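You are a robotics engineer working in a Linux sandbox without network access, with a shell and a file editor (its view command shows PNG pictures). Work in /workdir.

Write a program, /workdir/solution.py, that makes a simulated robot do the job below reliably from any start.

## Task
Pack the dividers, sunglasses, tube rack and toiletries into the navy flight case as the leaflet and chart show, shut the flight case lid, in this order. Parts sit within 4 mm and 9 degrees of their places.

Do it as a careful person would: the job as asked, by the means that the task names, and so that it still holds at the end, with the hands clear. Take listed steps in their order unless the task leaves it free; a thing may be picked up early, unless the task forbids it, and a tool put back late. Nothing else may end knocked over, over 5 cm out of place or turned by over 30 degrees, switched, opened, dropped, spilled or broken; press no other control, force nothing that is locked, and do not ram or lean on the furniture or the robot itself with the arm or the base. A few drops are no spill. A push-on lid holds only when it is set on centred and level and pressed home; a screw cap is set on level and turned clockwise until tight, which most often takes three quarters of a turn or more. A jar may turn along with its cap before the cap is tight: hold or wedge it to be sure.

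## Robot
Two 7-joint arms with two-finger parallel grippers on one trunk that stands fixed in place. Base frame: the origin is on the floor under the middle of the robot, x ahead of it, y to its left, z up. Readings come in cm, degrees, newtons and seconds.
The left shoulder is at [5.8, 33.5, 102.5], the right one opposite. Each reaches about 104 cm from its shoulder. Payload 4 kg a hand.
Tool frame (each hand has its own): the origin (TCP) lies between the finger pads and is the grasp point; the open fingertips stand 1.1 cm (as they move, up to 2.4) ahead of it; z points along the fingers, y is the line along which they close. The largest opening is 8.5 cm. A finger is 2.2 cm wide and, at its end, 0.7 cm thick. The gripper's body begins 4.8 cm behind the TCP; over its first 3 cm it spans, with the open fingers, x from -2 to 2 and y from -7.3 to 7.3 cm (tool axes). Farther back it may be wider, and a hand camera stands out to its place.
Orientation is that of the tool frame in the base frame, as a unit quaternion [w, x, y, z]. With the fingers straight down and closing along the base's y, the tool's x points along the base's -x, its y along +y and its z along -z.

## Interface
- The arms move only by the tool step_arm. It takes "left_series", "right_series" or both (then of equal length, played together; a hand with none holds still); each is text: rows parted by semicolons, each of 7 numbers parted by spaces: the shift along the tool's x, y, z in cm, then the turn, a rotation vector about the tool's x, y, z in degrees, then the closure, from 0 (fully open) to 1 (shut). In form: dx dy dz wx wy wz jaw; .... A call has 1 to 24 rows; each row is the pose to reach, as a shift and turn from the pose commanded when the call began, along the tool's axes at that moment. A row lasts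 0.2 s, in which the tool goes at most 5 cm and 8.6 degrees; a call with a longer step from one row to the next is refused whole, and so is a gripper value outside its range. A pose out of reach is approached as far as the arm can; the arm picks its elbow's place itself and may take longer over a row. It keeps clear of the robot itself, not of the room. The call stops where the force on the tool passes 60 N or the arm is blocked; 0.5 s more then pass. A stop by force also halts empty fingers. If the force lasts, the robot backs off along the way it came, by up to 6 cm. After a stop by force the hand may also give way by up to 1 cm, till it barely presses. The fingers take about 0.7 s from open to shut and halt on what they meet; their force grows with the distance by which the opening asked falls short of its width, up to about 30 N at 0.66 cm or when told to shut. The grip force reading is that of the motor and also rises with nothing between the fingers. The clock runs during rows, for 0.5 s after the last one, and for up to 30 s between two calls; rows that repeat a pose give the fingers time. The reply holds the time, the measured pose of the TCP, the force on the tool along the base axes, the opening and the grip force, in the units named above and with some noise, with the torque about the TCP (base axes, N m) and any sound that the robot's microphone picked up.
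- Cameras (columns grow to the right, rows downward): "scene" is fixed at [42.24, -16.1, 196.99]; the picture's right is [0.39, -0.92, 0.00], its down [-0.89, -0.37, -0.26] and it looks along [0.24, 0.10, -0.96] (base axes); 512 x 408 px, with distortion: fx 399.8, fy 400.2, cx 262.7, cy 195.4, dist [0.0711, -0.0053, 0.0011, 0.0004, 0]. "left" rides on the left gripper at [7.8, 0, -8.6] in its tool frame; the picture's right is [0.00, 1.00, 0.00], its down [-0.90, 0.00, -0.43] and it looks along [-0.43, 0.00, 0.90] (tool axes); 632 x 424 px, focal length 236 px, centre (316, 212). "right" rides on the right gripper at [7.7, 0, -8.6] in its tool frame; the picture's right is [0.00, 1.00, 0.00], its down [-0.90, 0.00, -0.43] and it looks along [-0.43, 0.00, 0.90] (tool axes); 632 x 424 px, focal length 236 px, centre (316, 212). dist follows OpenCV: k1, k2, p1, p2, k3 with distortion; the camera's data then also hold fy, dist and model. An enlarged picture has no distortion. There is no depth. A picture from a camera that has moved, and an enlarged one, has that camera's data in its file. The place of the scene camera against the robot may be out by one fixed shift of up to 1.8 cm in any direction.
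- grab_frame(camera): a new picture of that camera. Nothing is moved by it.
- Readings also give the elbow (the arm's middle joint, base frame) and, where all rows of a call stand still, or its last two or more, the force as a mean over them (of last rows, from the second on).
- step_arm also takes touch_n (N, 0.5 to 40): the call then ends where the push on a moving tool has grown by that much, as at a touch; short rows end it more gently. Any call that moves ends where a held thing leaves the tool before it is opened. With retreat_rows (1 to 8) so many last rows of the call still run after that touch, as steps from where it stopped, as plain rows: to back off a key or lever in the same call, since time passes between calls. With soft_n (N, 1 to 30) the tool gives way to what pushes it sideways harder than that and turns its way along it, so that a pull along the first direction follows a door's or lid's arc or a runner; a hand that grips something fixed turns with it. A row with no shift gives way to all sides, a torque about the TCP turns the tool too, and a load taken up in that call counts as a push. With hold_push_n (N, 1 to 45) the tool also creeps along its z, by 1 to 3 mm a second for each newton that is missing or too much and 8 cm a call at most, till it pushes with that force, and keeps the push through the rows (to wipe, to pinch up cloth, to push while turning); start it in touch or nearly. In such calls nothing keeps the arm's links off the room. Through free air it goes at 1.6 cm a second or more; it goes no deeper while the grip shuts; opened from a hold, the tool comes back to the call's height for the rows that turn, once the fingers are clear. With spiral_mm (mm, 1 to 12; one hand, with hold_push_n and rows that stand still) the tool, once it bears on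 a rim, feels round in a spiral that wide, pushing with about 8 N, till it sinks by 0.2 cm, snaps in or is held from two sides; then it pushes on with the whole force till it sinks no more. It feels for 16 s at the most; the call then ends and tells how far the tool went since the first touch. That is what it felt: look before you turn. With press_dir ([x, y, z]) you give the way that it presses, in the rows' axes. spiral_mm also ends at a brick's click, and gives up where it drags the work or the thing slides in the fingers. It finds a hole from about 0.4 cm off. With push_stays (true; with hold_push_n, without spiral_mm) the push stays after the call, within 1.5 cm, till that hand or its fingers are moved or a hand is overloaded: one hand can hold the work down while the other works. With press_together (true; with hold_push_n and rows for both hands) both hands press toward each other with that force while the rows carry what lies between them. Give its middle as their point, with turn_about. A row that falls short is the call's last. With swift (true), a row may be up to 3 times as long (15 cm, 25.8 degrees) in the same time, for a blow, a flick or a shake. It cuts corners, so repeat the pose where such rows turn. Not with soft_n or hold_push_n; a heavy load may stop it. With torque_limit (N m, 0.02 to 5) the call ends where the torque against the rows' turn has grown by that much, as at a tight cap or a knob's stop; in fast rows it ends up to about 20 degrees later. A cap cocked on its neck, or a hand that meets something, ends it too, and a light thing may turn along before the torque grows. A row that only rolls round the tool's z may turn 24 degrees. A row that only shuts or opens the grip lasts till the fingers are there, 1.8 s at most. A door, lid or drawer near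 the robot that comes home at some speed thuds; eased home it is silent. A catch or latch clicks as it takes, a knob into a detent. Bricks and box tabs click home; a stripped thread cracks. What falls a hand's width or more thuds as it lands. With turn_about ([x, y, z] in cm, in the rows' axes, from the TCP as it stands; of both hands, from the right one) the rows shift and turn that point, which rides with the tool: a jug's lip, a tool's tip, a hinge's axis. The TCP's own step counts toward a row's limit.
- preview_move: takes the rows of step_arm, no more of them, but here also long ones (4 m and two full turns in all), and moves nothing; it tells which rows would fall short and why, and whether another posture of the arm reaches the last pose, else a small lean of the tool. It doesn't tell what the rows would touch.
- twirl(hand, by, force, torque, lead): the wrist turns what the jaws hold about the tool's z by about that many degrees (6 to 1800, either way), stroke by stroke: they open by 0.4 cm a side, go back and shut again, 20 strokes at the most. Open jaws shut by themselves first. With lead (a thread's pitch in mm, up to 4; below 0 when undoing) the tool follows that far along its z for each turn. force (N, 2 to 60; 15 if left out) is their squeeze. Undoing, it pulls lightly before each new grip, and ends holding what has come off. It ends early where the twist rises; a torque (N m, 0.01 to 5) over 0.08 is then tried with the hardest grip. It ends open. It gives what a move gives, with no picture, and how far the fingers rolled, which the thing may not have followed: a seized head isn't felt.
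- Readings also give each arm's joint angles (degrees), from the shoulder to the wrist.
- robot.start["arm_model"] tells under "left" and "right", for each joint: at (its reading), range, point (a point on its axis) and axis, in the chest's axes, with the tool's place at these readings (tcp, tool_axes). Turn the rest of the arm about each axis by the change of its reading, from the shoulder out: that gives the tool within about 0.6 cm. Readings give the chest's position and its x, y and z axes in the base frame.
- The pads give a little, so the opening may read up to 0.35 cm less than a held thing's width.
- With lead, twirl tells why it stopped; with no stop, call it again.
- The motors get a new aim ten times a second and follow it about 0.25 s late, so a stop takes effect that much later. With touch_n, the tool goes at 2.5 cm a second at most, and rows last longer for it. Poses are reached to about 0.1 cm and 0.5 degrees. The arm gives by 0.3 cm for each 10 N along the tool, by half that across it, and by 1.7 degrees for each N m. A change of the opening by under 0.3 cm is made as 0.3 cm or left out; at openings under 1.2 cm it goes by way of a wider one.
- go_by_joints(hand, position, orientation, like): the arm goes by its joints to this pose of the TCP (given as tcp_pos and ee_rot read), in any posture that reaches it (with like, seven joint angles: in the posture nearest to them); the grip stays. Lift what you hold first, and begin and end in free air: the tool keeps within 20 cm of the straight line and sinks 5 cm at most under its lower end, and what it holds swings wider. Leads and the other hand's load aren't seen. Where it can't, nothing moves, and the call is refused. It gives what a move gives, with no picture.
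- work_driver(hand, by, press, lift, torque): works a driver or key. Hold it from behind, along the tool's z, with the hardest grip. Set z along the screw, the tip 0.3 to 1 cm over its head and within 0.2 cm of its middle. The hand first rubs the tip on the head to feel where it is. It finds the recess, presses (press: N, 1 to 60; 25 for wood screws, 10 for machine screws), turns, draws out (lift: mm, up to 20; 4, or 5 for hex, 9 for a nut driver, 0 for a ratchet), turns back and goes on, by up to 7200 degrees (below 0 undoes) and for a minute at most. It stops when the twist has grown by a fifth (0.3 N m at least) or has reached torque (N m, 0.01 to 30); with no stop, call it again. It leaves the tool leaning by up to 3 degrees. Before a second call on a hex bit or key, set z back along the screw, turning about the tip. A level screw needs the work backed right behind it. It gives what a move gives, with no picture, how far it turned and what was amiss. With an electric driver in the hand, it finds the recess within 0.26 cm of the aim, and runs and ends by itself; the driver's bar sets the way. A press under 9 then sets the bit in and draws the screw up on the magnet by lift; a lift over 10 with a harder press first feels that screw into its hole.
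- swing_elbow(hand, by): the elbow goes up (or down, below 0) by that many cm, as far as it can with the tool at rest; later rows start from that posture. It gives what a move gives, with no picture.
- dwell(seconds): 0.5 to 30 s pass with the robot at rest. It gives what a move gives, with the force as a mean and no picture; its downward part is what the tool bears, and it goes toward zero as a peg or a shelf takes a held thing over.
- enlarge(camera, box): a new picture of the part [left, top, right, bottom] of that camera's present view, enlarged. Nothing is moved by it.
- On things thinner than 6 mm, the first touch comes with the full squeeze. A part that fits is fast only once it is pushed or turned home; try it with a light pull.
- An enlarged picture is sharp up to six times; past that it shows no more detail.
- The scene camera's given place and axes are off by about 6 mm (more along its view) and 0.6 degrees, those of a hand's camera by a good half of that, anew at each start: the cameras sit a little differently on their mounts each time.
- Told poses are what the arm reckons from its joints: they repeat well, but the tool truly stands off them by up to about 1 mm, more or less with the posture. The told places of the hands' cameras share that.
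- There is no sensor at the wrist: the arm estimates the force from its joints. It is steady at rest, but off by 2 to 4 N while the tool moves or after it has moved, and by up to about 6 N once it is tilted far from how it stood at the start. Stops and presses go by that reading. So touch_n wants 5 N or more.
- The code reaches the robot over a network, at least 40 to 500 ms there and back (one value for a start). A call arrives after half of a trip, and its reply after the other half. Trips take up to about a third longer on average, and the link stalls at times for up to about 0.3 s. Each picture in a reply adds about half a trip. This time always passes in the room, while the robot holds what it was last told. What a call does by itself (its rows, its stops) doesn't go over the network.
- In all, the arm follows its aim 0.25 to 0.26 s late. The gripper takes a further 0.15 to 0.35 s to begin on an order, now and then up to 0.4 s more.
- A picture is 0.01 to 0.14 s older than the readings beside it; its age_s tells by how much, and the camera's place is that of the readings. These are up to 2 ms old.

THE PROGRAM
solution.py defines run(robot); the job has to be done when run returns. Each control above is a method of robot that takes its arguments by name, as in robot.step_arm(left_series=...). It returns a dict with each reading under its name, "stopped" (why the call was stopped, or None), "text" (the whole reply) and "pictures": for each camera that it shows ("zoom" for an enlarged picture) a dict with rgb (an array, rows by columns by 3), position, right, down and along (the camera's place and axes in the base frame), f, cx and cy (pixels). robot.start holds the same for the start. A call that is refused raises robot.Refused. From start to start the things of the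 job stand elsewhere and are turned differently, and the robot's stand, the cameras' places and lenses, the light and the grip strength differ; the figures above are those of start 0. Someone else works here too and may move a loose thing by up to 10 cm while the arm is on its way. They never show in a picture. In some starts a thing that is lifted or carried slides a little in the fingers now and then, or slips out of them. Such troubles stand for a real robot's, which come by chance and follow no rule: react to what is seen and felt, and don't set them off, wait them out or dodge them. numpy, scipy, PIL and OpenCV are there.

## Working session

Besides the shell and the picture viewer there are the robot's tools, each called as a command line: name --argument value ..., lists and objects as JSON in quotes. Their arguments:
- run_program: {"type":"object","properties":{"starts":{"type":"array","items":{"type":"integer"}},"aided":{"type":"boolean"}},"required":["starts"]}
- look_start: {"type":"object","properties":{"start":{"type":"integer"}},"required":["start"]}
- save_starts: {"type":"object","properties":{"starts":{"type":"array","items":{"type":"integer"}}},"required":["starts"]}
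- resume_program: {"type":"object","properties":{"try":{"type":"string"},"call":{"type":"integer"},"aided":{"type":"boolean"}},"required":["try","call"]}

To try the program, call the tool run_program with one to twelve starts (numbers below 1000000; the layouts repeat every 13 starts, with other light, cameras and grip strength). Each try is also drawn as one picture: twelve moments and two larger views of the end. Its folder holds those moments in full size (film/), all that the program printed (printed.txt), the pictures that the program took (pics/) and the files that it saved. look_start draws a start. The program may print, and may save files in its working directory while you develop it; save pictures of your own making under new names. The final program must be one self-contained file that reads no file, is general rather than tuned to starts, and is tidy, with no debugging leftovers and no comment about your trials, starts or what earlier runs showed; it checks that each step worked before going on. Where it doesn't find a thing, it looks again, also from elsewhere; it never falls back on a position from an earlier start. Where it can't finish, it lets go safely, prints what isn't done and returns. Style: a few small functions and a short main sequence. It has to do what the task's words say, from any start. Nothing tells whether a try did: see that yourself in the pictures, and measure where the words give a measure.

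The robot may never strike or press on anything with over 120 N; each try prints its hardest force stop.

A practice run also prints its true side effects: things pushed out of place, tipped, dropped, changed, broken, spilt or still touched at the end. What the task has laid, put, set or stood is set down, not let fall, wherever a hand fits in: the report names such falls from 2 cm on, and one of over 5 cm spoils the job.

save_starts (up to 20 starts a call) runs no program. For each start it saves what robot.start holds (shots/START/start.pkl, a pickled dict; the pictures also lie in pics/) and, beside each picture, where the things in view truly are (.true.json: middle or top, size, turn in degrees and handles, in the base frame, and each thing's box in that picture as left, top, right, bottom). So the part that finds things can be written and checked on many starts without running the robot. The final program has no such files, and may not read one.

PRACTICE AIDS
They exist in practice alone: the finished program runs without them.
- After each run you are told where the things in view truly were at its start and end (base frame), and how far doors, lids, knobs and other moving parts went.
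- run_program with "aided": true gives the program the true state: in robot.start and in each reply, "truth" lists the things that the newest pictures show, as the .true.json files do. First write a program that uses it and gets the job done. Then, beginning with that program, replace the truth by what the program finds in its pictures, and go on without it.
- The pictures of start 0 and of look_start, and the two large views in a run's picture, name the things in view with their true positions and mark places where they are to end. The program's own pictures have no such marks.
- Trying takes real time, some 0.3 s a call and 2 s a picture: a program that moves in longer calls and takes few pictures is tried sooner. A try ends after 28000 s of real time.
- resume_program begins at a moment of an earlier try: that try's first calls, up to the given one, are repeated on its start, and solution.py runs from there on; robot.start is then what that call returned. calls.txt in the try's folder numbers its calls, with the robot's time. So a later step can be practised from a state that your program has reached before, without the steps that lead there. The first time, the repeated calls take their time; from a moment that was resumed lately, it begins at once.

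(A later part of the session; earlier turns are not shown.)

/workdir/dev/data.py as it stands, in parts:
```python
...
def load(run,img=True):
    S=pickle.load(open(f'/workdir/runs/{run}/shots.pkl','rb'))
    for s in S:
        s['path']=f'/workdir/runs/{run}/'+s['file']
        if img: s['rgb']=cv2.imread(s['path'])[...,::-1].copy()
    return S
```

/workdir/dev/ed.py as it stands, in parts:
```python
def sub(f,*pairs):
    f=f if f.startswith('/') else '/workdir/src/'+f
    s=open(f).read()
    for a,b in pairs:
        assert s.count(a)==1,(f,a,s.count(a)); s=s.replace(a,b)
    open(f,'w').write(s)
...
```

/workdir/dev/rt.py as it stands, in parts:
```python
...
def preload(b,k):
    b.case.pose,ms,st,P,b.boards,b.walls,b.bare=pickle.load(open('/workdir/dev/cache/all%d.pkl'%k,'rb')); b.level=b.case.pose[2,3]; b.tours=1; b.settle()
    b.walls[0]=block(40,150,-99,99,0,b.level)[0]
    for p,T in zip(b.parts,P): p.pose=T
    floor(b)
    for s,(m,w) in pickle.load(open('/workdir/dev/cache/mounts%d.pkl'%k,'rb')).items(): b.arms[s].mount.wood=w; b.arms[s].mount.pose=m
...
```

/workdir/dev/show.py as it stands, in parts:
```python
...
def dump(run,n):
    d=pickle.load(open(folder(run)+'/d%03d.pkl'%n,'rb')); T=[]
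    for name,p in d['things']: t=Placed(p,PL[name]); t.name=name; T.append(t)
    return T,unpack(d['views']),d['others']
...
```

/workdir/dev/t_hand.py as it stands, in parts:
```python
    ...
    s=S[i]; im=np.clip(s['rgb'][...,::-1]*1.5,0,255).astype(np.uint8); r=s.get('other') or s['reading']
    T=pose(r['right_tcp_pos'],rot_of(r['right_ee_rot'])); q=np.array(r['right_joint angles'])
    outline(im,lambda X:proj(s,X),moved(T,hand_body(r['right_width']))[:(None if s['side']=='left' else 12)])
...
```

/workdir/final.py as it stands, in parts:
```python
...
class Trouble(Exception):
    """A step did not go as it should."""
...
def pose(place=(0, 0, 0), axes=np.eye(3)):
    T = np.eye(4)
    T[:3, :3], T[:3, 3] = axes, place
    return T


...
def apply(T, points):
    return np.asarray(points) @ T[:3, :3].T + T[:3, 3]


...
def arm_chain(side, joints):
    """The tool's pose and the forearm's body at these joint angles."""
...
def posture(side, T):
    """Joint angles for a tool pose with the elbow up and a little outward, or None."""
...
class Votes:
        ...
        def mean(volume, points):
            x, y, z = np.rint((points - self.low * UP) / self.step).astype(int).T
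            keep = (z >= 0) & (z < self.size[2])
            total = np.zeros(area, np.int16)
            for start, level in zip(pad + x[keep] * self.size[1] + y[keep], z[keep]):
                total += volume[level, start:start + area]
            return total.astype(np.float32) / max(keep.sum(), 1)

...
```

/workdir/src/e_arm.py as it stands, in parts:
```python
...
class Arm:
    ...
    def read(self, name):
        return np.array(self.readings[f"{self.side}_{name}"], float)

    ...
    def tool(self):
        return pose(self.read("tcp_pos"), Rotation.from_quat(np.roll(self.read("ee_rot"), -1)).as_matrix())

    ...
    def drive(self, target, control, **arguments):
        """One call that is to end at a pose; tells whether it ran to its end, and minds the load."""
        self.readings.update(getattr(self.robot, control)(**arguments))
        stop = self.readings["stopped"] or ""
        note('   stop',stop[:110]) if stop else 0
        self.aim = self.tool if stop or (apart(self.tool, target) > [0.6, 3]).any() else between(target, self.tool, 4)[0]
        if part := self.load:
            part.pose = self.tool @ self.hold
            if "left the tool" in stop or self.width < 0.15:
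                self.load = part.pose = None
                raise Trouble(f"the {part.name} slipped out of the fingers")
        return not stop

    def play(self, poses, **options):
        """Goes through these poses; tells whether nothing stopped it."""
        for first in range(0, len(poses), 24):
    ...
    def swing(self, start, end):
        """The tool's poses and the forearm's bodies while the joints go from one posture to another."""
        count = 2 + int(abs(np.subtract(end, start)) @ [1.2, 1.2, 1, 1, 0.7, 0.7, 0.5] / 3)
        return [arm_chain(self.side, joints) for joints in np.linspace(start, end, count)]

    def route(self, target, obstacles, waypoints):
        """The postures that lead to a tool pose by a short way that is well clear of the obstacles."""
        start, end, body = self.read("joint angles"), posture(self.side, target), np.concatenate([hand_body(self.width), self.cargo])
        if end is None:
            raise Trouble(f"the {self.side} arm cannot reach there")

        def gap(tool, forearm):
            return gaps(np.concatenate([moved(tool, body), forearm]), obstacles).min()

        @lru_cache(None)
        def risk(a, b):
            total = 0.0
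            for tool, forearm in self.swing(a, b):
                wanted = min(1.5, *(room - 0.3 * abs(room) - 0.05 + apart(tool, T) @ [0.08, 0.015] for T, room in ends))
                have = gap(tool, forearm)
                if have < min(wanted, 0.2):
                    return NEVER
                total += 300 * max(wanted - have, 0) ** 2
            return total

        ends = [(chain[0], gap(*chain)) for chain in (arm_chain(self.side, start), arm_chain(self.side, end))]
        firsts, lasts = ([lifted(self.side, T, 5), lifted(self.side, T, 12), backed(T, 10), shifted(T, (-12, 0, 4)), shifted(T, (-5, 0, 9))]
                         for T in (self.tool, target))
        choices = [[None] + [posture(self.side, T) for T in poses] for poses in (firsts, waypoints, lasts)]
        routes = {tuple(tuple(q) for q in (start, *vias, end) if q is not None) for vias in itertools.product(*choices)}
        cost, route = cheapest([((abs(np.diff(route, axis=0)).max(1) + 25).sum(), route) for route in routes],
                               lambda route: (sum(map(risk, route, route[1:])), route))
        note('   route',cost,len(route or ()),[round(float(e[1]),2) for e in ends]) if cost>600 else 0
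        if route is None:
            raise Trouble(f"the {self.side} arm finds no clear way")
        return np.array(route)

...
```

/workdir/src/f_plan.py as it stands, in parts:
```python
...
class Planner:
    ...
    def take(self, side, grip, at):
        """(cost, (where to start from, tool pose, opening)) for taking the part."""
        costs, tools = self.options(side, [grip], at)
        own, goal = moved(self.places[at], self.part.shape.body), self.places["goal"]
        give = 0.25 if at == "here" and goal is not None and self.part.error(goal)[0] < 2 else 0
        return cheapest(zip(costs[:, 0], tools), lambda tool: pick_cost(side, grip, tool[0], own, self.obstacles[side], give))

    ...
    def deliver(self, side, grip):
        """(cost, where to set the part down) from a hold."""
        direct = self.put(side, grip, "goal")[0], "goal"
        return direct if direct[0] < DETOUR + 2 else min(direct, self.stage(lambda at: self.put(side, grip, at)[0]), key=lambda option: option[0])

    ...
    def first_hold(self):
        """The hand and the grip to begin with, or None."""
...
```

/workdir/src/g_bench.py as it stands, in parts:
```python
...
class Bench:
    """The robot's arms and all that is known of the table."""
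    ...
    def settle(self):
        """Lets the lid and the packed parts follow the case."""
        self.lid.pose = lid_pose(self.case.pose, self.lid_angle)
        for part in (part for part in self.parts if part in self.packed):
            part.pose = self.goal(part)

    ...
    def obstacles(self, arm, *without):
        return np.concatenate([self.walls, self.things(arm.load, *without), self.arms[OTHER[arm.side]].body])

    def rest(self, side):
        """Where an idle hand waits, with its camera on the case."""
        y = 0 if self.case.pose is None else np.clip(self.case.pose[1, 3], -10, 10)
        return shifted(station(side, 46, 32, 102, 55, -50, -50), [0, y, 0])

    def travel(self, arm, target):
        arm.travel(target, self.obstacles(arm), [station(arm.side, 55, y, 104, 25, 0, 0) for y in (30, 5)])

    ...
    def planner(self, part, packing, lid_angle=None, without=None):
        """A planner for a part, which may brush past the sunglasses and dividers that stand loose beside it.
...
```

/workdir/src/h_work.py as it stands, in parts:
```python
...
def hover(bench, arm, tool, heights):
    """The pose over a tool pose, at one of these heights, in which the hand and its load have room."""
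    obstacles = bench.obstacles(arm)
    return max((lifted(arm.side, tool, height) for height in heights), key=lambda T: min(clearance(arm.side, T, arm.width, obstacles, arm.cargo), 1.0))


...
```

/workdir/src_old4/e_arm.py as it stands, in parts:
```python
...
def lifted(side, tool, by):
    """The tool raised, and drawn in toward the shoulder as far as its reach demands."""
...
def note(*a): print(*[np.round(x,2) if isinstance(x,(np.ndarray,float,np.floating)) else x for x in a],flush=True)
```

```bash
cd /workdir/src; cat h_work.py
```

```text
from g_bench import *
# ---------------------------------------------------------------- handling

TAB, TAB_WIDTH = (-11.0, 0, 0.75), 4.3


def stands(views, trusted=None):
    """Springs for the places that the views were taken from; the two arms agree only within a millimetre or two."""
    return {placed: spring for view in views if view.mount is not trusted for placed, spring in springs(view.stand, [0.08] * 6).items()}


def inspect(bench, part, holder, trusted=None):
    """Views of a part, and the springs for a fit to them; with a holder, they also show its place there and correct the holder's pose."""
    points = outline(part)
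    if holder:
        points = np.vstack([points, outline(part, bench.goal(part)) * [1, 1, 0] + (bench.level + INSERT) * UP])
    views = bench.look(np.vstack([points + [1.2, 1.2, 0], points - [1.2, 1.2, 0]]))
    free = stands(views, trusted)
    if holder:
        free |= springs(holder, [0.3, 0.3, 0.03, 0.01, 0.01, 0.6])
        before=holder.pose
        quality, length = fit([holder], views, free, COARSE, bench.things(holder))[holder]
        note('   holder',quality,length,offset(before,holder.pose)[[0,1,2,5]],DEBUG('holder',[holder],views,bench.things(holder)) if quality<.25 else '') if quality<.4 or apart(before,holder.pose)[0]>.2 else 0
        if quality < 0.2:
            raise Trouble(f"the place for the {part.name} is not where it was")
    return views, free


def best_guess(bench, part, guesses, views, leeway, schedules, frame=None, also={}):
    """(quality, pose) of the best fit from any of the guesses, by any of the schedules of reaches."""
    return max((best_fits(part.shape, [(1, T) for T in guesses], views, bench.things(part), leeway, 999, 0, frame, also, reaches)[0]
                for reaches in schedules), key=lambda result: result[0])


def right_way_round(bench, part, views, free):
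    """Of the poses in which a part would fill the same room, the one that the views bear out best."""
    def score(T):
        quality, T = best_guess(bench, part, [T], views, SNUG, [FINE], None, free)
        return quality + (0.1 * lettering(Placed(T, part.shape), views, bench.things(part)) if part.kind == "pot" else 0), T

    turns = Rotation.create_group("O" if part.kind == "plug" else "D2").as_matrix()
    as_thought, best = score(part.pose), max((score(turned(part.pose, part.shape.centre, axes)) for axes in turns), key=lambda result: result[0])
    note('   way round',as_thought[0],best[0],apart(part.pose,best[1]))
    return best[1] if best[0] > as_thought[0] + (0.02 if part.pose[2, 2] > 0.95 else 0.005) else part.pose


def confirm(bench, part):
    """Looks whether a resting part is where it is thought to be, or has sunk into its place from there, and corrects its pose."""
    holder, guesses, leeway, schedules = bench.holder(part), [part.pose], [0.4, 0.4, 0.15, 1.5, 1.5, 5], [FINE, COARSE[1:]]
    inside = holder.pose is not None and part.error(bench.goal(part))[0] < 1.5
    before=part.pose
    views, free = inspect(bench, part, holder if inside else None)
    if inside:
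        seat, free = min(bench.goal(part) @ part.twins, key=lambda T: apart(T, part.pose)[1]), {}
        guesses = [part.pose, seat] if part.long else [pose(seat[:3, 3], part.pose[:3, :3])]
        leeway, schedules = (leeway, schedules) if part.long else ([0.06, 0.06, 0.1, 1.5, 1.5, 3], [FINE])
    elif part.pose[2, 2] < 0.9:
        leeway = [0.3] * 3 + [3] * 3
    quality, part.pose = best_guess(bench, part, guesses, views, leeway, schedules, None, free)
    note('  confirm',quality,part.error(before),DEBUG('confirm',[part],views,bench.things(part)))
    if quality < WELL_SEEN[part.kind] * (0.5 if inside else 0.75):
        part.pose = None
        raise Trouble(f"the {part.name} is not where it was")
    if part.tumbled and (not inside or part.kind in ("plug", "pot")):
        part.pose = right_way_round(bench, part, views, free)


def find_hold(bench, arm, views, guesses):
    """Searches the views for the load, which may have slid or swung between the pads; tells whether it is there."""
    part, tool, pads, wanted = arm.load, arm.tool, (fingertip(arm.width) - 0.9) * UP, WELL_SEEN[arm.load.kind]
    free = stands(views, arm.mount)
    quality, part.pose = best_guess(bench, part, [tool @ hold for hold in guesses], views, SNUG, [FINE, COARSE][:1 + part.long], tool, free)
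    if quality < wanted:
        swings = [raised(turned(tool, pads, turn("y", angle)) @ hold, -slide)
                  for hold in guesses for angle in (0, 7, -7, 15, -15, 25, -25, 38, -38, 50, -50) for slide in (0, 0.8, 1.6)]
        other, T = best_guess(bench, part, swings, views, [0.4, 0.15, 0.4, 2, 5, 2], [COARSE[1:]], tool, free)
        note('   search',quality,other,offset(arm.hold,inv(tool)@T)) if other>quality+0.06 else 0
        if other > max(quality + 0.08, 0.8 * wanted):
            quality, part.pose = other, T
    return quality > 0.4 * wanted


def measure(bench, arm, holder=None, guesses=()):
    """Measures how the load sits in the hand, with further guesses if that is in doubt, and where its holder is."""
    part, tool, things = arm.load, arm.tool, [arm.load] + [holder] * bool(holder)
    views, free = inspect(bench, part, holder, arm.mount)
    if not find_hold(bench, arm, views, [arm.hold, *guesses]):
        note(DEBUG('lost',things,views,bench.things(*things)))
        raise Trouble(f"the {part.name} is not to be seen in the hand")
    seen = fit(things, views, free | springs(part, SNUG, tool), FINE, bench.things(*things))
    note('  measure',np.array([seen[t][0] for t in things]),'hold',offset(arm.hold,inv(tool)@part.pose),DEBUG('measure',things,views,bench.things(*things)))
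    arm.hold = inv(tool) @ part.pose


def grasp(arm, start, tool, width):
    """Goes in from a start and shuts the fingers; tells whether they met the width, else opens them and backs off."""
    opening = arm.opening
    arm.move(start)
    if arm.feel(tool) < 0.6:
        arm.set_jaws(0)
        note('  gripped',arm.read('width'),'of',width,arm.read('gripper_force'),arm.read('wrist_force'))
        if max(0.2, 0.6 * width - 0.3) < arm.read("width") < width + 0.7:
            return True
        arm.set_jaws(opening)
    note('  MISSED',offset(tool,arm.tool)[:3])
    arm.move(start, 1.0)
    return False


def release(arm):
    """Opens the fingers a little and draws them up off the load."""
    part, closing = arm.load, arm.tool[:3, 1]
    arm.load = None
    arm.set_jaws(eased(part, arm.width))
    arm.move(shifted(arm.aim, 2.5 * unit(UP - closing * closing[2])), 0.5)
    arm.move(lifted(arm.side, arm.aim, 4))


def hover(bench, arm, tool, heights):
    """The pose over a tool pose, at one of these heights, in which the hand and its load have room."""
    obstacles = bench.obstacles(arm)
    return max((lifted(arm.side, tool, height) for height in heights), key=lambda T: min(clearance(arm.side, T, arm.width, obstacles, arm.cargo), 1.0))


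def pick(bench, part, packing):
    """Takes a part with the hand that suits it best; gives that arm, or None if no hand gets at it."""
    for _ in range(4):
        planner, planned = bench.planner(part, packing), part.pose
        hold = planner.first_hold()
        if hold is None:
            return None
        (side, grip), (start, tool, opening) = hold, planner.take(*hold, "here")[1]
        note(part.name,side,'at',apply(planned,part.shape.centre),'grip',grip.tool[:3,3],grip.width,grip.cost,ang(tool),'cost',planner.take(*hold,'here')[0],opening)
        arm = bench.arms[side]
        bench.park(bench.arms[OTHER[side]])
        if arm.opening > opening:
            arm.set_jaws(opening)
        bench.travel(arm, start)
        arm.set_jaws(opening)
        confirm(bench, part)
        if (part.error(planned) > [0.5, 6]).any():
            continue
        change = part.pose @ inv(planned)
        step = np.r_[apply(change, tool[:3, 3]) - tool[:3, 3], 0, 0, rotvec(change[:3, :3])[2] * bool(part.twin)]
        if grasp(arm, nudged(tool, step) @ inv(tool) @ start, nudged(tool, step), grip.width):
            arm.load, arm.hold, square = part, inv(grip.tool), inv(grip.square.tool)
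            arm.move(hover(bench, arm, arm.aim, (3, 4.5, 6)), 0.6)
            measure(bench, arm, guesses=between(arm.hold, square, round(apart(arm.hold, square)[1] / 4)))
            return arm
        part.misses.append(tool[:3, 3])
    raise Trouble(f"the fingers do not get hold of the {part.name}")


def lower(arm, end, depth, wiggle, spiral):
    """Lowers the load by a depth to a tool pose, circling a little or feeling round for the way in; gives the height that is left."""
    arm.move(raised(end, depth))
    if wiggle:
        arm.play([shifted(end, turn("z", 45 * k) @ [wiggle, 0, depth - 0.1 - 0.04 * k]) for k in range(24)], touch_n=6)
    arm.feel(end, 0.16)
    note('  down',offset(end,arm.tool)[:3],arm.read('wrist_force'))
    if spiral and offset(end, arm.tool)[2] > 0.55 and stretch(arm.side, arm.tool) < 72:
        arm.play([arm.aim] * 4, hold_push_n=8, spiral_mm=3, press_dir=(-UP @ arm.tool[:3, :3]).tolist())
        note('  spiral',offset(end,arm.tool)[:3])
    return offset(end, arm.tool)[2]


def put(bench, arm, tool, holder, wiggle):
    """Sets the load on the table or into its holder, and lets it go there; if it does not go home, lifts it again."""
    part, planned, base = arm.load, arm.hold, holder or Placed(np.eye(4))
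    place, entry = inv(base.pose) @ tool @ planned, ENTRY[part.kind] if holder else 0.5
    beyond = 0.2 * ((tool @ planned)[2, 3] < (bench.goal(part)[2, 3] if holder else bench.level) + 0.15)

    def over(height):
        return raised(base.pose @ place, height) @ inv(arm.hold)

    def as_planned():
        measure(bench, arm, holder)
        return (part.error(arm.tool @ planned) < [0.6, 6]).all() and put_cost(arm.side, over(0), arm.width, bench.walls, entry)[0] < NEVER

    note('  put',ang(tool),*(('ease',offset(part.place,place)[2]) if holder else ('stage',tool[:3,3])),'gap',clearance(arm.side,tool,arm.width+.5,bench.obstacles(arm)),'reach',stretch(arm.side,tool))
    bench.travel(arm, hover(bench, arm, tool, entry + np.array([2.5, 5, 8])))
    if not as_planned():
        return
    arm.move(over(entry + 0.4), 1.0)
    if as_planned() and lower(arm, over(-beyond), entry + 0.3 + beyond, wiggle, holder and part.kind in ("bottle", "plug", "pot")) < 0.35 + beyond:
        with suppress(Trouble):
            if holder:
                measure(bench, arm, holder)
            if (apart(over(0), arm.tool) < [0.5, 5]).all():
                return release(arm)
    note('  CAUGHT',offset(over(0),arm.tool))
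    if arm.load:
        arm.move(raised(arm.aim, max(offset(arm.aim, over(entry + 0.4))[2], 0)), 0.5)
        arm.move(lifted(arm.side, arm.aim, 2.5), 0.5)
        measure(bench, arm)


def hand_over(bench, giver, grip, meeting):
    """Passes the load to the other hand; gives that arm."""
    part, taker = giver.load, bench.arms[OTHER[giver.side]]
    note('  hand over',grip.tool[:3,3],grip.width,ang(meeting@inv(giver.hold)),ang(meeting@grip.tool))
    bench.travel(giver, meeting @ inv(giver.hold))
    measure(bench, giver)
    taker.set_jaws(grip.width + 2.0)
    bench.travel(taker, backed(part.pose @ grip.tool, STAND_OFF))
    measure(bench, giver)
    if not grasp(taker, backed(part.pose @ grip.tool, STAND_OFF), part.pose @ grip.tool, grip.width):
        raise Trouble(f"the {taker.side} hand missed the {part.name}")
    giver.load, taker.load, taker.hold = None, part, inv(grip.tool)
    giver.set_jaws(giver.width + 1.0)
    giver.move(backed(giver.aim, STAND_OFF), 1.0)
    bench.park(giver)
    measure(bench, taker)
    return taker


def bring(bench, arm, packing):
    """Brings the load to its place or, if it is to be taken afresh or only moved aside, onto the bare table."""
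    part = arm.load
    for wiggle in [0.1 * (part.kind == "rack")] * 2 + [0.12, 0.2, 0.12, 0.25]:
        planner, grip = bench.planner(part, packing), Grip(inv(arm.hold), arm.width)
        cost, where = planner.deliver(arm.side, grip)
        passing = planner.pass_on(arm.side, grip)[1] if cost > PASSING + 2 else None
        if passing:
            arm = hand_over(bench, arm, *passing)
        elif cost < NEVER:
            put(bench, arm, planner.put(arm.side, grip, where)[1], bench.holder(part) if where == "goal" else None, wiggle)
        if not arm.load:
            if part.pose is None:
                raise Trouble(f"the {part.name} slipped out of the fingers")
            return confirm(bench, part)
    raise Trouble(f"the {part.name} cannot be set down in its place")


def lid_arc(bench, angle, tilt):
    """The tool's poses on the lid's tab, from where the lid stands to an angle."""
    case, angles = bench.case.pose, np.linspace(bench.lid_angle, angle, 6 + int(abs(angle - bench.lid_angle) / 2.5))
    return [backed(pose(apply(lid_pose(case, a), TAB), case[:3, :3] @ tool_axes(np.interp(a, [0, LID_OPEN], [50, tilt]), 0, 0)),
                   fingertip(TAB_WIDTH) - 0.5) for a in angles]


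def lid_lead(bench, angle):
    """(room, side, tilt) for the free hand that has the most room to lead the lid to an angle."""
    def room(side, tilt):
        arc, obstacles = lid_arc(bench, angle, tilt), np.concatenate([bench.walls, bench.things(bench.lid, bench.case)])
        return min(1.5, *(clearance(side, T, 6.0, obstacles) for T in arc[::2] + [arc[-1], backed(arc[0], STAND_OFF)])) - 0.002 * tilt

    return max((room(side, tilt), side, tilt) for side in SIDES for tilt in (38, 48, 58) if not bench.arms[side].load)


def swing_lid(bench, angle):
    """Leads the lid by its tab to an angle, and looks whether it stays there."""
    _, side, tilt = lid_lead(bench, angle)
    note('lid to',angle,side,tilt,_)
    arm, arc = bench.arms[side], lid_arc(bench, angle, tilt)
    bench.park(bench.arms[OTHER[side]])
    bench.travel(arm, backed(arc[0], STAND_OFF))
    arm.set_jaws(6.0)
    if not grasp(arm, backed(arc[0], STAND_OFF), arc[0], TAB_WIDTH):
        raise Trouble("the fingers missed the lid's tab")
    if arm.play(arc[1:-2]):
        arm.move(arc[-1], 0.2, touch_n=8)
    note('  lid end',offset(arc[-1],arm.tool),arm.read('wrist_force'))
    arm.set_jaws(6.0)
    arm.move(backed(arm.aim, STAND_OFF), 1.0)
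    bench.lid_angle = angle
    bench.settle()
    bench.park(arm)
    if not bench.find_lid(bench.look(outline(bench.lid))) or abs(bench.lid_angle - angle) > (6 if angle else 1.5):
        raise Trouble("the lid is not where it was led")


def clear_way(bench, part):
    """Moves aside what keeps the hands from a part: the lid, or a part that is to be packed later."""
    others = [other for other in bench.to_pack if other is not part and other.pose is not None]
    nearest = sorted(others, key=lambda other: gaps(part.body, other.body, 30.0).min())[:4]
    for angle, other in itertools.product((LID_OPEN, LID_AJAR, 0), [None] + nearest):
        swing = abs(angle - bench.lid_angle) > 10
        if not (swing and lid_lead(bench, angle)[0] < 0) and bench.planner(part, False, angle, other).first_hold():
            if swing:
                return swing_lid(bench, angle)
            if arm := other and pick(bench, other, False):
                return bring(bench, arm, False)
    raise Trouble(f"no hand gets at the {part.name}")


def pack(bench, part):
    """Handles a part till it is seen in its place."""
    if part.pose is None:
        if bench.tours % 2 == 0:
            swing_lid(bench, LID_AJAR if bench.lid_angle > 80 else LID_OPEN)
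        raise Trouble(f"the {part.name} is not to be seen")
    for _ in range(6):
        note('  is off by',part.error(bench.goal(part))) if part.error(bench.goal(part))[0]<3 else 0
        if (part.error(bench.goal(part)) < [0.34, 7.5]).all():
            bench.packed.append(part)
            return bench.settle()
        if arm := pick(bench, part, bench.lid_angle > 90):
            if bench.lid_angle < 90:
                swing_lid(bench, LID_OPEN)
            bring(bench, arm, True)
        else:
            clear_way(bench, part)
    raise Trouble(f"the {part.name} does not come to sit in its place")


def let_go(bench, arm):
    """Lowers the load as it is, onto the bare table if that can be reached, and opens the fingers."""
    part = arm.load
    corners = outline(part, arm.tool @ arm.hold)
    foot = np.r_[corners.mean(0)[:2], corners[:, 2].min()] - arm.tool[:3, 3]
    overs = [pose(stage[:3, 3] - foot + 5 * UP, arm.tool[:3, :3]) for stage in bench.stages(part)] + [arm.tool]
    with suppress(Trouble):
        bench.travel(arm, max(overs, key=lambda T: min(clearance(arm.side, T, arm.width, bench.obstacles(arm), arm.cargo), 2)))
    if arm.load:
        arm.feel(raised(arm.aim, bench.level - 1 - foot[2] - arm.aim[2, 3]))
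        release(arm)


def run(robot):
    bench = Bench(robot)
    for _ in range(12):
        try:
            bench.survey()
            if not bench.to_pack:
                if bench.lid_angle > 1.5:
                    swing_lid(bench, 0)
                return print("All is packed and the lid is shut.")
            for part in bench.to_pack:
                pack(bench, part)
        except (Trouble, robot.Refused) as trouble:
            print(f"Looking again: {trouble}.")
            for arm in bench.arms.values():
                with suppress(Trouble, robot.Refused):
                    if arm.load:
                        let_go(bench, arm)
    print("Not done: " + "".join(f"packing the {part.name}, " for part in bench.to_pack) + "shutting the lid.")
```

```bash
cd /workdir; cp -r src src_old8; grep -n -B6 -A6 "left the tool" runs/021_start45/log.txt | cut -c1-190 | head -60; cat dev/t_why.py | head -40; cat dev/ed.py; cat dev/drv_full.py
```

```text
79-  measure [0.83 0.71] hold [-0.01 -0.    0.02  0.06  0.15 -0.01] #43@497
80-  confirm 0.82 [0.03 0.06] #44@502
81-  is off by [0.09 0.21]
82-sun cream right at [ 61.09 -34.76  78.28] grip [0.89 0.   8.37] 1.2 0.0 t34 h51 r-128 cost 0.49 4.7
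83-  confirm 0.66 [0.07 0.08] #45@521
84-  gripped 1.41 of 1.2 26.5 [-1.8 -0.7  1.1]
85:   stop stopped in row 6 (right hand): the held thing left the tool; the commanded pose is now the measured one
86-Looking again: the sun cream slipped out of the fingers.
87:   stop stopped (right hand): the held thing left the tool; the commanded pose is now the measured one
88-Looking again: the right arm was stopped on its way.
89-refine 0.6 [68.01  5.03 73.88]
90-lid 0.51 99.79 #47@789
91-  review divider 0.51 240.03 [0.08 0.84]
92-  review divider 0.42 257.7 [0.09 2.67]
93-  review divider 0.63 355.82 [0.05 0.53]
from t_plan import *
def at(run,n):
    import glob
    d=pickle.load(open(glob.glob('/workdir/runs/'+run.replace('_','_start'))[0]+'/d%03d.pkl'%n,'rb')); b=Bench(R); restore(b,d['state']); b.dump=d; return b
def named(b,name): return next(p for p in b.to_pack if name in p.name)
def why(b,p,packing=True,n=6):
    P=b.planner(p,packing)
    print(p.name,apply(p.pose,p.shape.centre),'x',p.pose[:3,0],'y',p.pose[:3,1],'z',p.pose[:3,2],'case',b.case.pose[:3,3],'lid',round(b.lid_angle),'stages',np.unique([T[:2,3].round() for T in b.stages(p)],axis=0).tolist())
    names={'table':b.walls[:1],'high':b.walls[1:2],'tray':b.walls[2:],'boards':b.boards,'case':b.case.body,'lid':b.lid.body,**{q.name+str(j):q.body for j,q in enumerate(b.parts) if q is not p and q.pose is not None}}
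    res=[]
    for s in SIDES:
        C,T=P.options(s,P.grips,'here')
        for a,j in np.argwhere(C<NEVER):
            g=P.grips[j]; t=T[a,j]; c=clearance(s,t,g.width,P.obstacles[s]); res.append((c,s,g,t))
    print(' reachable',len(res),'posture',sum(r[0]>-9 for r in res),'clear',sum(r[0]>.1 for r in res))
    for c,s,g,t in sorted(res,key=lambda r:-min(r[0],1)+.05*r[2].cost)[:n]:
        o=round(g.width+.9,1); hands=np.concatenate([moved(backed(t,k),hand_body(o)) for k in (0,2,4.5,7)])
        print('  ',s,g.tool[:3,3],g.width,'%.1f'%g.cost,ang(t),'c %.2f'%c,'lift',posture(s,lifted(s,t,3)) is not None,'off %.1f'%clearance(s,backed(t,7),o,P.obstacles[s]),'own %.2f'%gaps(hands,p.body).min(),min((round(float(gaps(hands,B).min()),2),n) for n,B in names.items() if len(B)),'take %.1f'%P.take(s,g,'here')[0],'goal %.1f'%P.put(s,g.square,'goal')[0],'stage %.1f'%min([P.put(s,g.square,k)[0] for k in range(P.stages)],default=99))
    print(' plan',plan(b,p,packing)[0])
    return P
def sub(f,*pairs):
    f=f if f.startswith('/') else '/workdir/src/'+f
    s=open(f).read()
    for a,b in pairs:
        assert s.count(a)==1,(f,a,s.count(a)); s=s.replace(a,b)
    open(f,'w').write(s)
def cut(f,a,b):
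    s=open('/workdir/src/'+f).read(); i=s.index(a); return s[i:s.index(b,i)] if b else s[i:]
import sys; sys.path.insert(0,'/workdir/dev')
import rt
def run(robot): rt.logged(rt.h_work.run,robot)
```

```bash
cd /workdir/dev; cat t_plan.py; cat t_rand.py; cat build.py
```

```text
from rt import *
class R:
    start={**{s+'_tcp_pos':[46,32*v,102] for s,v in SIDES.items()},**{s+'_ee_rot':[0,0,1,0] for s in SIDES},'time':0}
def plan(b,p,packing=True):
    t0=time.process_time(); P=b.planner(p,packing); h=P.first_hold()
    if h is None: return 'NONE %.1fs'%(time.process_time()-t0),99
    s,g=h; c,(S,T,o)=P.take(s,g,'here'); held=g if p.kind=='sunglasses' else g.square; c2,w=P.deliver(s,held); out='%s %s w%.1f g%.1f take %.1f %s o%.1f'%(s,g.tool[:3,3].round(1),g.width,g.cost,c,ang(T),o)
    if c2>PASSING+2:
        c3,r=P.pass_on(s,g.square); out+=' PASS %.1f'%c3+(' %s %s %s'%(r[0].tool[:3,3].round(1),ang(r[1]@g.tool),ang(r[1]@r[0].tool)) if r else '')
    else: out+=' -> %s %.1f %s'%(w,c2,ang(P.put(s,held,w)[1]))
    return out+' %.1fs'%(time.process_time()-t0),c+c2+g.cost
if __name__=='__main__':
  for k in map(int,sys.argv[2:]):
    b=Bench(R); preload(b,k); t0=time.process_time()
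    for p in b.parts:
        out,c=plan(b,p)
        if c>float(sys.argv[1]): print(k,p.name,out,flush=True)
        if c==99: b.lid_angle=LID_AJAR; b.settle(); print('   ajar',plan(b,p,False)[0]); b.lid_angle=100
        b.packed.append(p); b.settle()
    print(k,'total %.0fs'%(time.process_time()-t0))
"""t_rand.py mode seed count : random poses; prints those without a plan"""
from lay import *
def rests(p,rng):
    """a random stable pose on z=0"""
    h=ConvexHull(p.shape.corners); com=p.shape.centre*[1,1,.85 if p.kind=='tube' else 1]
    d=unit(rng.normal(size=3)); C=p.shape.corners-com
    from scipy.optimize import minimize
    for s in (.3,.15,.06,.02,.006):
        for _ in range(150):
            e=unit(d+s*rng.normal(size=3)*.5)
            if (C@e).max()<(C@d).max(): d=e
    Rm=Rotation.align_vectors([[0,0,-1]],[d])[0].as_matrix(); T=pose(axes=turn('z',rng.uniform(0,360))@Rm)@pose(-p.shape.centre)
    return raised(T,-apply(T,p.shape.corners)[:,2].min())
def case(mode,seed):
    rng=np.random.default_rng(seed); k=rng.integers(13); b=Bench(R); preload(b,k); i=rng.choice([0,1,2,3,4,5,6,6]+list(range(7,18))); p=b.parts[i]
    b.packed=b.parts[:i]; b.settle(); start=apply(p.pose,p.shape.centre); goal=apply(b.goal(p),p.shape.centre)
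    for _ in range(3000):
        if mode=='far':
            T=pose(axes=turn('z',rng.uniform(0,360))) if p.kind!='sunglasses' or rng.random()<.6 else rests(p,rng)
            xy=np.r_[rng.uniform(84,96),rng.uniform(-40,40)]
        elif mode=='stand':
            T=pose(axes=turn('z',rng.uniform(0,360))); xy=start[:2]+rng.normal(size=2)*7
        else:
            T=rests(p,rng); xy=(start+(goal-start)*rng.uniform(0,1))[:2]+rng.normal(size=2)*6
        T=shifted(T,[*xy,b.level]); c=apply(T,p.shape.corners)
        if c[:,0].min()<48 or abs(c[:,1]).max()>60 or xy[0]>96: continue
        if gaps(moved(T,p.shape.body),b.walls[2:]).min()<0: T=raised(T,.55 if mode!='fall' else 1.5)
        if gaps(moved(T,p.shape.body),b.things(p)).min()>(.3 if mode=='fall' else 1.2): break
    p.pose=T; return b,p,k
def decide(b,p):
    out,c=plan(b,p)
    if c!=99: return 'ok',out
    others=[o for o in b.to_pack if o is not p]; near=sorted(others,key=lambda o:gaps(p.body,o.body,30.).min())[:4]
    for a,o in itertools.product((LID_OPEN,LID_AJAR,0),[None]+near):
        if b.planner(p,False,a,o).first_hold() and (o is None and a!=LID_OPEN or o and b.planner(o,False,a).first_hold()): return 'lid%d%s'%(a,'+other' if o else ''),''
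    return 'FAIL',''
if __name__=='__main__':
    import collections; S=collections.Counter(); ims=[]; mode=sys.argv[1]; t0=time.time()
    for seed in range(int(sys.argv[2]),int(sys.argv[2])+int(sys.argv[3])):
        b,p,k=case(mode,seed); r,out=decide(b,p); S[r]+=1
        if r in('FAIL','lid0','lid0+other') or 'PASS inf' in out:
            print(seed,k,r,p.name,apply(p.pose,p.shape.centre).round(0),p.pose[2,:3].round(1),out[:60],flush=True)
            im=sketch(b,[p]); cv2.putText(im,'%d %s %s'%(seed,r,p.name),(4,16),0,.6,(0,0,0),2); ims.append(im)
    print(dict(S),'%.0fs'%(time.time()-t0))
    if ims: sheet(ims); os.rename('/workdir/v/a.png','/workdir/v/%s.png'%mode)
"""joins the sources into the self-contained program"""
import re,pickle,sys,ast,numpy as np
def source(name): return open('/workdir/src/%s.py'%name).read()
def colours():
    names=re.search(r"COLOURS=(\[.*\])",source('b_colours')).group(1); names=eval(names)
    rows=sorted(pickle.load(open('/workdir/dev/colours.pkl','rb')),key=lambda r:names.index(r[0]))
    out=['# ---------------------------------------------------------------- colours','',
         "# Each colour against the table top, as a cloud in shades(): its weight, its mean, and the lower",
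         "# triangle of the Cholesky factor of its covariance.",'PALETTE = [']
    for name,share,mean,cov in rows:
        L=np.linalg.cholesky(cov)[np.tril_indices(3)]
        out.append('    ("%s", %g, (%s), (%s)),'%(name,round(share,3),', '.join('%.3f'%v for v in mean),', '.join('%.4f'%v for v in L)))
    assert list(dict.fromkeys(r[0] for r in rows))==names
    return '\n'.join(out+[']','COLOURS = list(dict.fromkeys(name for name, *_ in PALETTE))',''])
def strip(text):
    keep=[]
    for line in text.split('\n'):
        s=line.strip()
        if re.match(r'from [a-h]_\w+ import \*',s) or s.startswith(('note(','DEBUG(','before=','if colour_odds() is None')): continue
        keep.append(line)
    return '\n'.join(keep).strip('\n')+'\n'
parts=[strip(source('a_geometry')),colours()]+[strip(source(n)) for n in 'b_shapes c_vision d_parts e_arm f_plan g_bench h_work'.split()]
text='\n\n'.join(parts)
old='''    for name, share, mean, cov in colour_odds():
        off = grid - mean
        odds[COLOURS.index(name)] += share * (1 + (off @ np.linalg.inv(cov) * off).sum(1) / 8) ** -5.5 / np.sqrt(np.linalg.det(cov))
'''
new='''    for name, share, mean, (a, b, c, d, e, f) in PALETTE:
        off = np.linalg.solve([[a, 0, 0], [b, c, 0], [d, e, f]], (grid - mean).T)
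        odds[COLOURS.index(name)] += share * (1 + (off ** 2).sum(0) / 8) ** -5.5 / (a * c * f)
'''
assert text.count(old)==1; text=text.replace(old,new)
assert not re.search(r'\bnote\(|DEBUG|HOOK|\bang\(|pickle|open\(|colour_odds',text)
ast.parse(text); open(sys.argv[1] if sys.argv[1:] else '/workdir/final.py','w').write(text); print(len(text.split('\n')),'lines')
```

```bash
cd /workdir/dev; export OMP_NUM_THREADS=1 OPENBLAS_NUM_THREADS=1; cat > t_route.py <<'E'
"""t_route.py k... : carry routes of the layouts"""
from t_plan import *
def stand(arm,T,w):
    s=arm.side; arm.readings.update({s+'_tcp_pos':T[:3,3],s+'_ee_rot':np.roll(Rotation.from_matrix(T[:3,:3]).as_quat(),1),s+'_width':w,s+'_joint angles':posture(s,T)})
def cases(k):
    b=Bench(R); preload(b,k); out=[]
    for p in b.parts:
        P=b.planner(p,True); h=P.first_hold()
        if h:
            s,g=h; T=P.take(s,g,'here')[1][1]; held=g if p.kind=='sunglasses' else g.square; c,w=P.deliver(s,held)
            if c<NEVER: out.append((b.parts.index(p),s,g.tool,g.width,T,P.put(s,held,w)[1],w=='goal'))
        b.packed.append(p); b.settle()
    return out
if __name__=='__main__':
  rows=[]
  for k in map(int,sys.argv[1:]):
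    f='/workdir/dev/routes%d.pkl'%k
    if not os.path.exists(f): pickle.dump(cases(k),open(f,'wb'))
    b=Bench(R); preload(b,k)
    for i,s,g,w,T,G,goal in pickle.load(open(f,'rb')):
        p=b.parts[i]; b.packed=b.parts[:i]; b.settle(); arm=b.arms[s]; o=b.arms[OTHER[s]]; stand(o,b.rest(o.side),0); stand(arm,T,w); arm.load,arm.hold=p,inv(g)
        stand(arm,h_work.hover(b,arm,T,(3,4.5,6)),w); tgt=h_work.hover(b,arm,G,(ENTRY[p.kind] if goal else .5)+np.array([2.5,5,8]))
        got={}; arm.travel=lambda t,ob,wp:got.update(r=arm.route(t,ob,wp)); t0=time.process_time()
        try: b.travel(arm,tgt)
        except Trouble as e: print(k,p.name,e); arm.load=None; continue
        r=got['r']; c=np.array([apply(t@arm.hold,p.shape.corners) for a,bb in zip(r,r[1:]) for t,_ in arm.swing(a,bb)]); low=c[...,2].min(1)-b.level; x=c[...,0].mean(1)
        rows.append((k,i,len(r)-1,low.max(),low.mean(),x.min(),min(x[0],x[-1]),abs(np.diff(r,axis=0)).max(1).sum(),time.process_time()-t0)); arm.load=None
  A=np.array(rows); np.set_printoptions(suppress=True,linewidth=200)
  print('n',len(A),'legs %.2f'%A[:,2].mean(),'max height pct',np.percentile(A[:,3],[10,50,75,90,100]).round(1),'mean h %.1f'%A[:,4].mean(),'xmin pct',np.percentile(A[:,5],[0,10,25,50]).round(1),'below ends',(A[:,5]<np.minimum(A[:,6],56)-1).sum(),'deg %.0f'%A[:,7].mean(),'time %.1f max %.1f'%(A[:,8].mean(),A[:,8].max()))
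  print(A[np.argsort(-A[:,3])[:8]].round(1))
E
(python t_route.py 0 1 2 3 > r1.txt 2>&1 &) ; python t_route.py 4 5 6 8 10 ; sleep 5; cat r1.txt
```

```text
n 88 legs 2.11 max height pct [ 8.1 13.9 22.9 24.6 26.7] mean h 10.4 xmin pct [49.8 52.6 55.5 57.2] below ends 3 deg 100 time 0.2 max 1.0
[[  6.   14.    2.   26.7  18.2  57.2  61.4 256.5   0.2]
 [  8.    8.    2.   26.5  15.6  59.9  70.6 141.4   0.3]
 [  4.   17.    2.   26.2  16.4  55.7  56.9 112.6   0.1]
 [ 10.   17.    2.   26.1  16.4  55.8  61.9 117.9   0.1]
 [  5.    8.    2.   25.3  15.7  59.7  68.5 148.7   0.2]
 [ 10.   11.    2.   25.   14.9  55.6  65.8 204.7   0.2]
 [  6.    0.    2.   24.9  15.2  53.2  53.2 176.8   0.4]
 [  5.    5.    2.   24.7  17.5  55.9  68.3 186.2   0.3]]
   route 634.27 4 [2.97, 1.01]
n 69 legs 2.13 max height pct [ 8.4 14.9 16.6 23.4 25.6] mean h 10.4 xmin pct [46.4 53.7 56.1 60.3] below ends 1 deg 98 time 0.3 max 3.5
[[  1.    9.    2.   25.6  17.3  60.1  70.3 246.4   0.5]
 [  0.    8.    2.   25.5  14.6  56.6  56.6 261.9   0.5]
 [  0.    5.    2.   24.8  17.1  55.6  68.2 162.5   0.5]
 [  2.    5.    2.   24.2  17.7  57.1  62.4 162.5   0.5]
 [  3.    1.    2.   23.8  16.7  56.1  59.8 174.4   0.2]
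 [  2.   13.    2.   23.6  14.1  56.4  58.3  66.3   0.1]
 [  0.    1.    2.   23.5  16.4  56.1  56.1 177.    0.1]
 [  2.    2.    2.   23.4  16.3  55.9  55.9 167.7   0.1]]
```

```bash
cd /workdir/dev; export OMP_NUM_THREADS=1 OPENBLAS_NUM_THREADS=1; cat > e1.py <<'E'
from ed import *
sub('e_arm.py',
('''        if part := self.load:
            part.pose = self.tool @ self.hold
            if "left the tool" in stop or self.width < 0.15:
                self.load = part.pose = None
                raise Trouble(f"the {part.name} slipped out of the fingers")
''','''        if part := self.load:
            part.pose = self.tool @ self.hold
            if "left the tool" in stop or self.read("width") < 0.08:
                self.readings.update(self.robot.dwell(seconds=1.0))
                note('   width',self.read("width"))
                if self.read("width") < 0.08:
                    self.load = part.pose = None
                raise Trouble(f"the {part.name} slipped in the fingers")
'''),
('''by a short way that is well clear of the obstacles."""''','''by a short way that is well clear of the obstacles, and keeps a load low over the table."""'''),
('''                total += 300 * max(wanted - have, 0) ** 2
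''','''                total += 300 * max(wanted - have, 0) ** 2 + bool(self.load) * (0.4 * max(tool[2, 3] - top, 0) + max(front - tool[0, 3], 0))
'''),
('''        firsts, lasts = (''','''        top, front = max(self.tool[2, 3], target[2, 3]) + 2, min(self.tool[0, 3], target[0, 3], 57)
        halfway = pose((self.tool + target)[:3, 3] / 2, arm_chain(self.side, (start + end) / 2)[0][:3, :3])
        middles = waypoints + [lifted(self.side, halfway, height) for height in (0, 4, 9)]
        firsts, lasts = ('''),
('(firsts, waypoints, lasts)','(firsts, middles, lasts)'))
E
python e1.py; (python t_route.py 0 1 2 3 > r1.txt 2>&1 &) ; python t_route.py 4 5 6 8 10 ; sleep 5; cat r1.txt
```

```text
n 88 legs 2.20 max height pct [ 7.5  9.9 13.1 14.  19.1] mean h 7.5 xmin pct [49.8 52.7 56.1 60.5] below ends 3 deg 101 time 1.0 max 4.2
[[  8.    8.    3.   19.1   7.8  61.5  70.6 156.2   2.7]
 [  5.   12.    3.   16.1   8.4  60.9  65.9 121.9   1.1]
 [  5.   14.    2.   16.1   8.2  56.5  61.5 196.2   2. ]
 [  8.    6.    3.   15.5  10.6  63.1  68.1  35.9   0.5]
 [  4.    6.    3.   15.5  10.9  63.   68.   40.1   0.5]
 [  4.   15.    2.   15.5   9.3  56.9  57.4  64.3   1.4]
 [  5.    6.    3.   15.5  10.7  63.1  68.1  38.5   0.5]
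 [ 10.    6.    3.   15.5  10.7  63.   68.   39.6   0.6]]
   route 838.05 3 [2.08, 1.12]
   route 1349.08 4 [2.97, 1.01]
   route 1421.93 4 [2.91, 1.41]
n 69 legs 2.23 max height pct [ 7.7  9.4 12.6 13.7 24.2] mean h 7.9 xmin pct [49.1 53.9 57.  61.4] below ends 0 deg 95 time 0.9 max 4.8
[[  2.    5.    3.   24.2  15.9  57.1  62.4 200.5   2.8]
 [  0.    6.    2.   23.3  16.3  55.9  68.  128.9   1.3]
 [  3.    3.    2.   16.3  10.5  70.4  74.8  37.2   1.1]
 [  1.   15.    2.   15.5   9.   57.   59.7 108.3   2.8]
 [  2.    6.    3.   15.5  11.5  68.1  73.1  36.3   0.6]
 [  2.   14.    2.   14.1   9.5  59.   59.   40.9   0.3]
 [  2.   17.    2.   13.8   9.2  58.8  58.8  36.5   0.3]
 [  0.   15.    3.   13.7   9.9  61.9  61.9  85.7   1.3]]
```

```bash
cd /workdir; grep -n "^divider\|  put\|measure\|gripped\|Looking\|MISSED\|CAUGHT" runs/021_start41/log.txt | cut -c1-150 | head -50
```

```text
5:divider left at [55.83 44.09 75.42] grip [-0.43  0.    4.09] 1.1 0.0 t15 h-93 r-94 cost 0.1 3.4
7:  gripped 1.08 of 1.1 36.8 [ 1.7 -0.5  1.4]
8:  measure [0.67] hold [ 0.02 -0.01  0.02  0.65  0.56  0.23] #4@215
9:  put t15 h-2 r0 stage [63.18 58.04 77.97] gap 1.44 reach 55.39
10:  measure [0.79] hold [-0.01 -0.09  0.01  1.76 -0.22  0.49] #5@226
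11:  measure [0.75] hold [ 0.01 -0.02  0.03  0.34  0.05  0.15] #6@228
14:divider left at [63.62 57.88 75.37] grip [-0.43  0.    4.09] 1.1 0.0 t15 h0 r0 cost 0.1 3.4
16:  gripped 1.08 of 1.1 37.6 [ 2.5 -1.9  1.1]
17:  measure [0.79] hold [ 0.06 -0.08  0.03  2.17  0.07  0.64] #9@252
18:  put t16 h-7 r0 stage [63.11 58.08 77.96] gap 1.39 reach 55.5
19:  measure [0.78] hold [-0.   -0.05  0.01  1.07 -0.1   0.28] #10@256
20:  measure [0.75] hold [ 0.01  0.02  0.02 -0.48  0.11 -0.01] #11@258
23:divider left at [63.59 57.97 75.36] grip [-0.43  0.    4.09] 1.1 0.0 t16 h0 r0 cost 0.1 3.4
25:  gripped 1.08 of 1.1 37.1 [-0.1 -0.5  2. ]
26:  measure [0.8] hold [ 0.02 -0.08  0.04  2.14 -0.04  0.65] #14@281
27:  put t16 h-7 r0 stage [63.14 58.08 77.99] gap 1.42 reach 55.46
28:  measure [0.78] hold [ 0.01 -0.05 -0.03  1.02  0.03  0.27] #15@285
29:  measure [0.75] hold [ 0.01  0.01  0.03 -0.22  0.06  0.02] #16@287
33:divider left at [63.53 57.88 75.35] grip [-0.43  0.    4.09] 1.1 0.0 t16 h0 r0 cost 0.1 3.4
35:  gripped 1.08 of 1.1 36.8 [-1.  -1.8  1.5]
36:  measure [0.79] hold [ 0.01 -0.09  0.05  2.33  0.17  0.52] #19@311
37:  put t16 h-8 r0 stage [63.16 58.09 78.  ] gap 1.43 reach 55.64
38:  measure [0.79] hold [ 0.   -0.04 -0.01  0.93 -0.05  0.25] #20@314
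39:  measure [0.77] hold [-0.    0.01  0.03 -0.35 -0.    0.04] #21@317
42:divider left at [63.61 57.98 75.37] grip [-0.43  0.    4.09] 1.1 0.0 t15 h0 r0 cost 0.1 3.4
44:  gripped 1.12 of 1.1 36.8 [ 0.9 -2.2  1.8]
45:  measure [0.79] hold [-0.03 -0.09  0.04  2.36 -0.05  0.52] #24@340
46:  put t16 h-8 r0 stage [63.18 58.09 77.99] gap 1.42 reach 55.56
47:  measure [0.79] hold [ 0.   -0.05  0.01  0.87  0.01  0.3 ] #25@344
48:  measure [0.75] hold [ 0.01  0.02  0.   -0.43  0.03  0.01] #26@346
51:divider left at [63.62 57.97 75.37] grip [-0.43  0.    4.09] 1.1 0.0 t15 h0 r0 cost 0.1 3.4
53:  gripped 1.08 of 1.1 36.9 [ 0.4 -1.6  1.8]
54:  measure [0.8] hold [-0.06 -0.09  0.04  2.43 -0.14  0.56] #29@369
55:  put t16 h-8 r0 stage [63.21 58.09 78.  ] gap 1.43 reach 55.56
56:  measure [0.78] hold [-0.   -0.04 -0.01  0.83  0.02  0.24] #30@373
57:  measure [0.75] hold [ 0.01  0.02  0.01 -0.38 -0.02 -0.  ] #31@375
60:Looking again: the divider does not come to sit in its place.
64:divider left at [63.65 57.95 75.32] grip [-0.43  0.    4.09] 1.1 0.0 t16 h-1 r0 cost 0.1 3.4
66:  gripped 1.08 of 1.1 36.6 [ 0.9 -0.3  2.8]
67:  measure [0.8] hold [-0.   -0.04  0.04  2.41 -0.08  0.52] #36@557
68:  put t16 h-8 r0 stage [79.16 57.74 77.98] gap 1.41 reach 69.83
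69:  measure [0.79] hold [-0.   -0.06 -0.04  1.18  0.05  0.34] #37@563
70:  measure [0.76] hold [ 0.    0.02 -0.01 -0.36  0.04 -0.05] #38@565
73:divider left at [79.62 57.44 75.39] grip [-0.43  0.    4.09] 1.1 0.0 t15 h0 r0 cost 0.1 3.4
75:  gripped 1.12 of 1.1 36.7 [-0.1 -2.5  1.9]
76:  measure [0.8] hold [-0.04 -0.04  0.02  2.29  0.1   0.69] #41@589
77:  put t16 h-8 r0 stage [79.21 57.73 77.98] gap 1.4 reach 69.94
78:  measure [0.79] hold [-0.01 -0.04  0.01  0.88 -0.11  0.15] #42@593
79:  measure [0.77] hold [ 0.    0.01 -0.   -0.1   0.07  0.04] #43@595
82:divider left at [79.57 57.52 75.38] grip [-0.43  0.    4.09] 1.1 0.0 t15 h0 r0 cost 0.1 3.4
```

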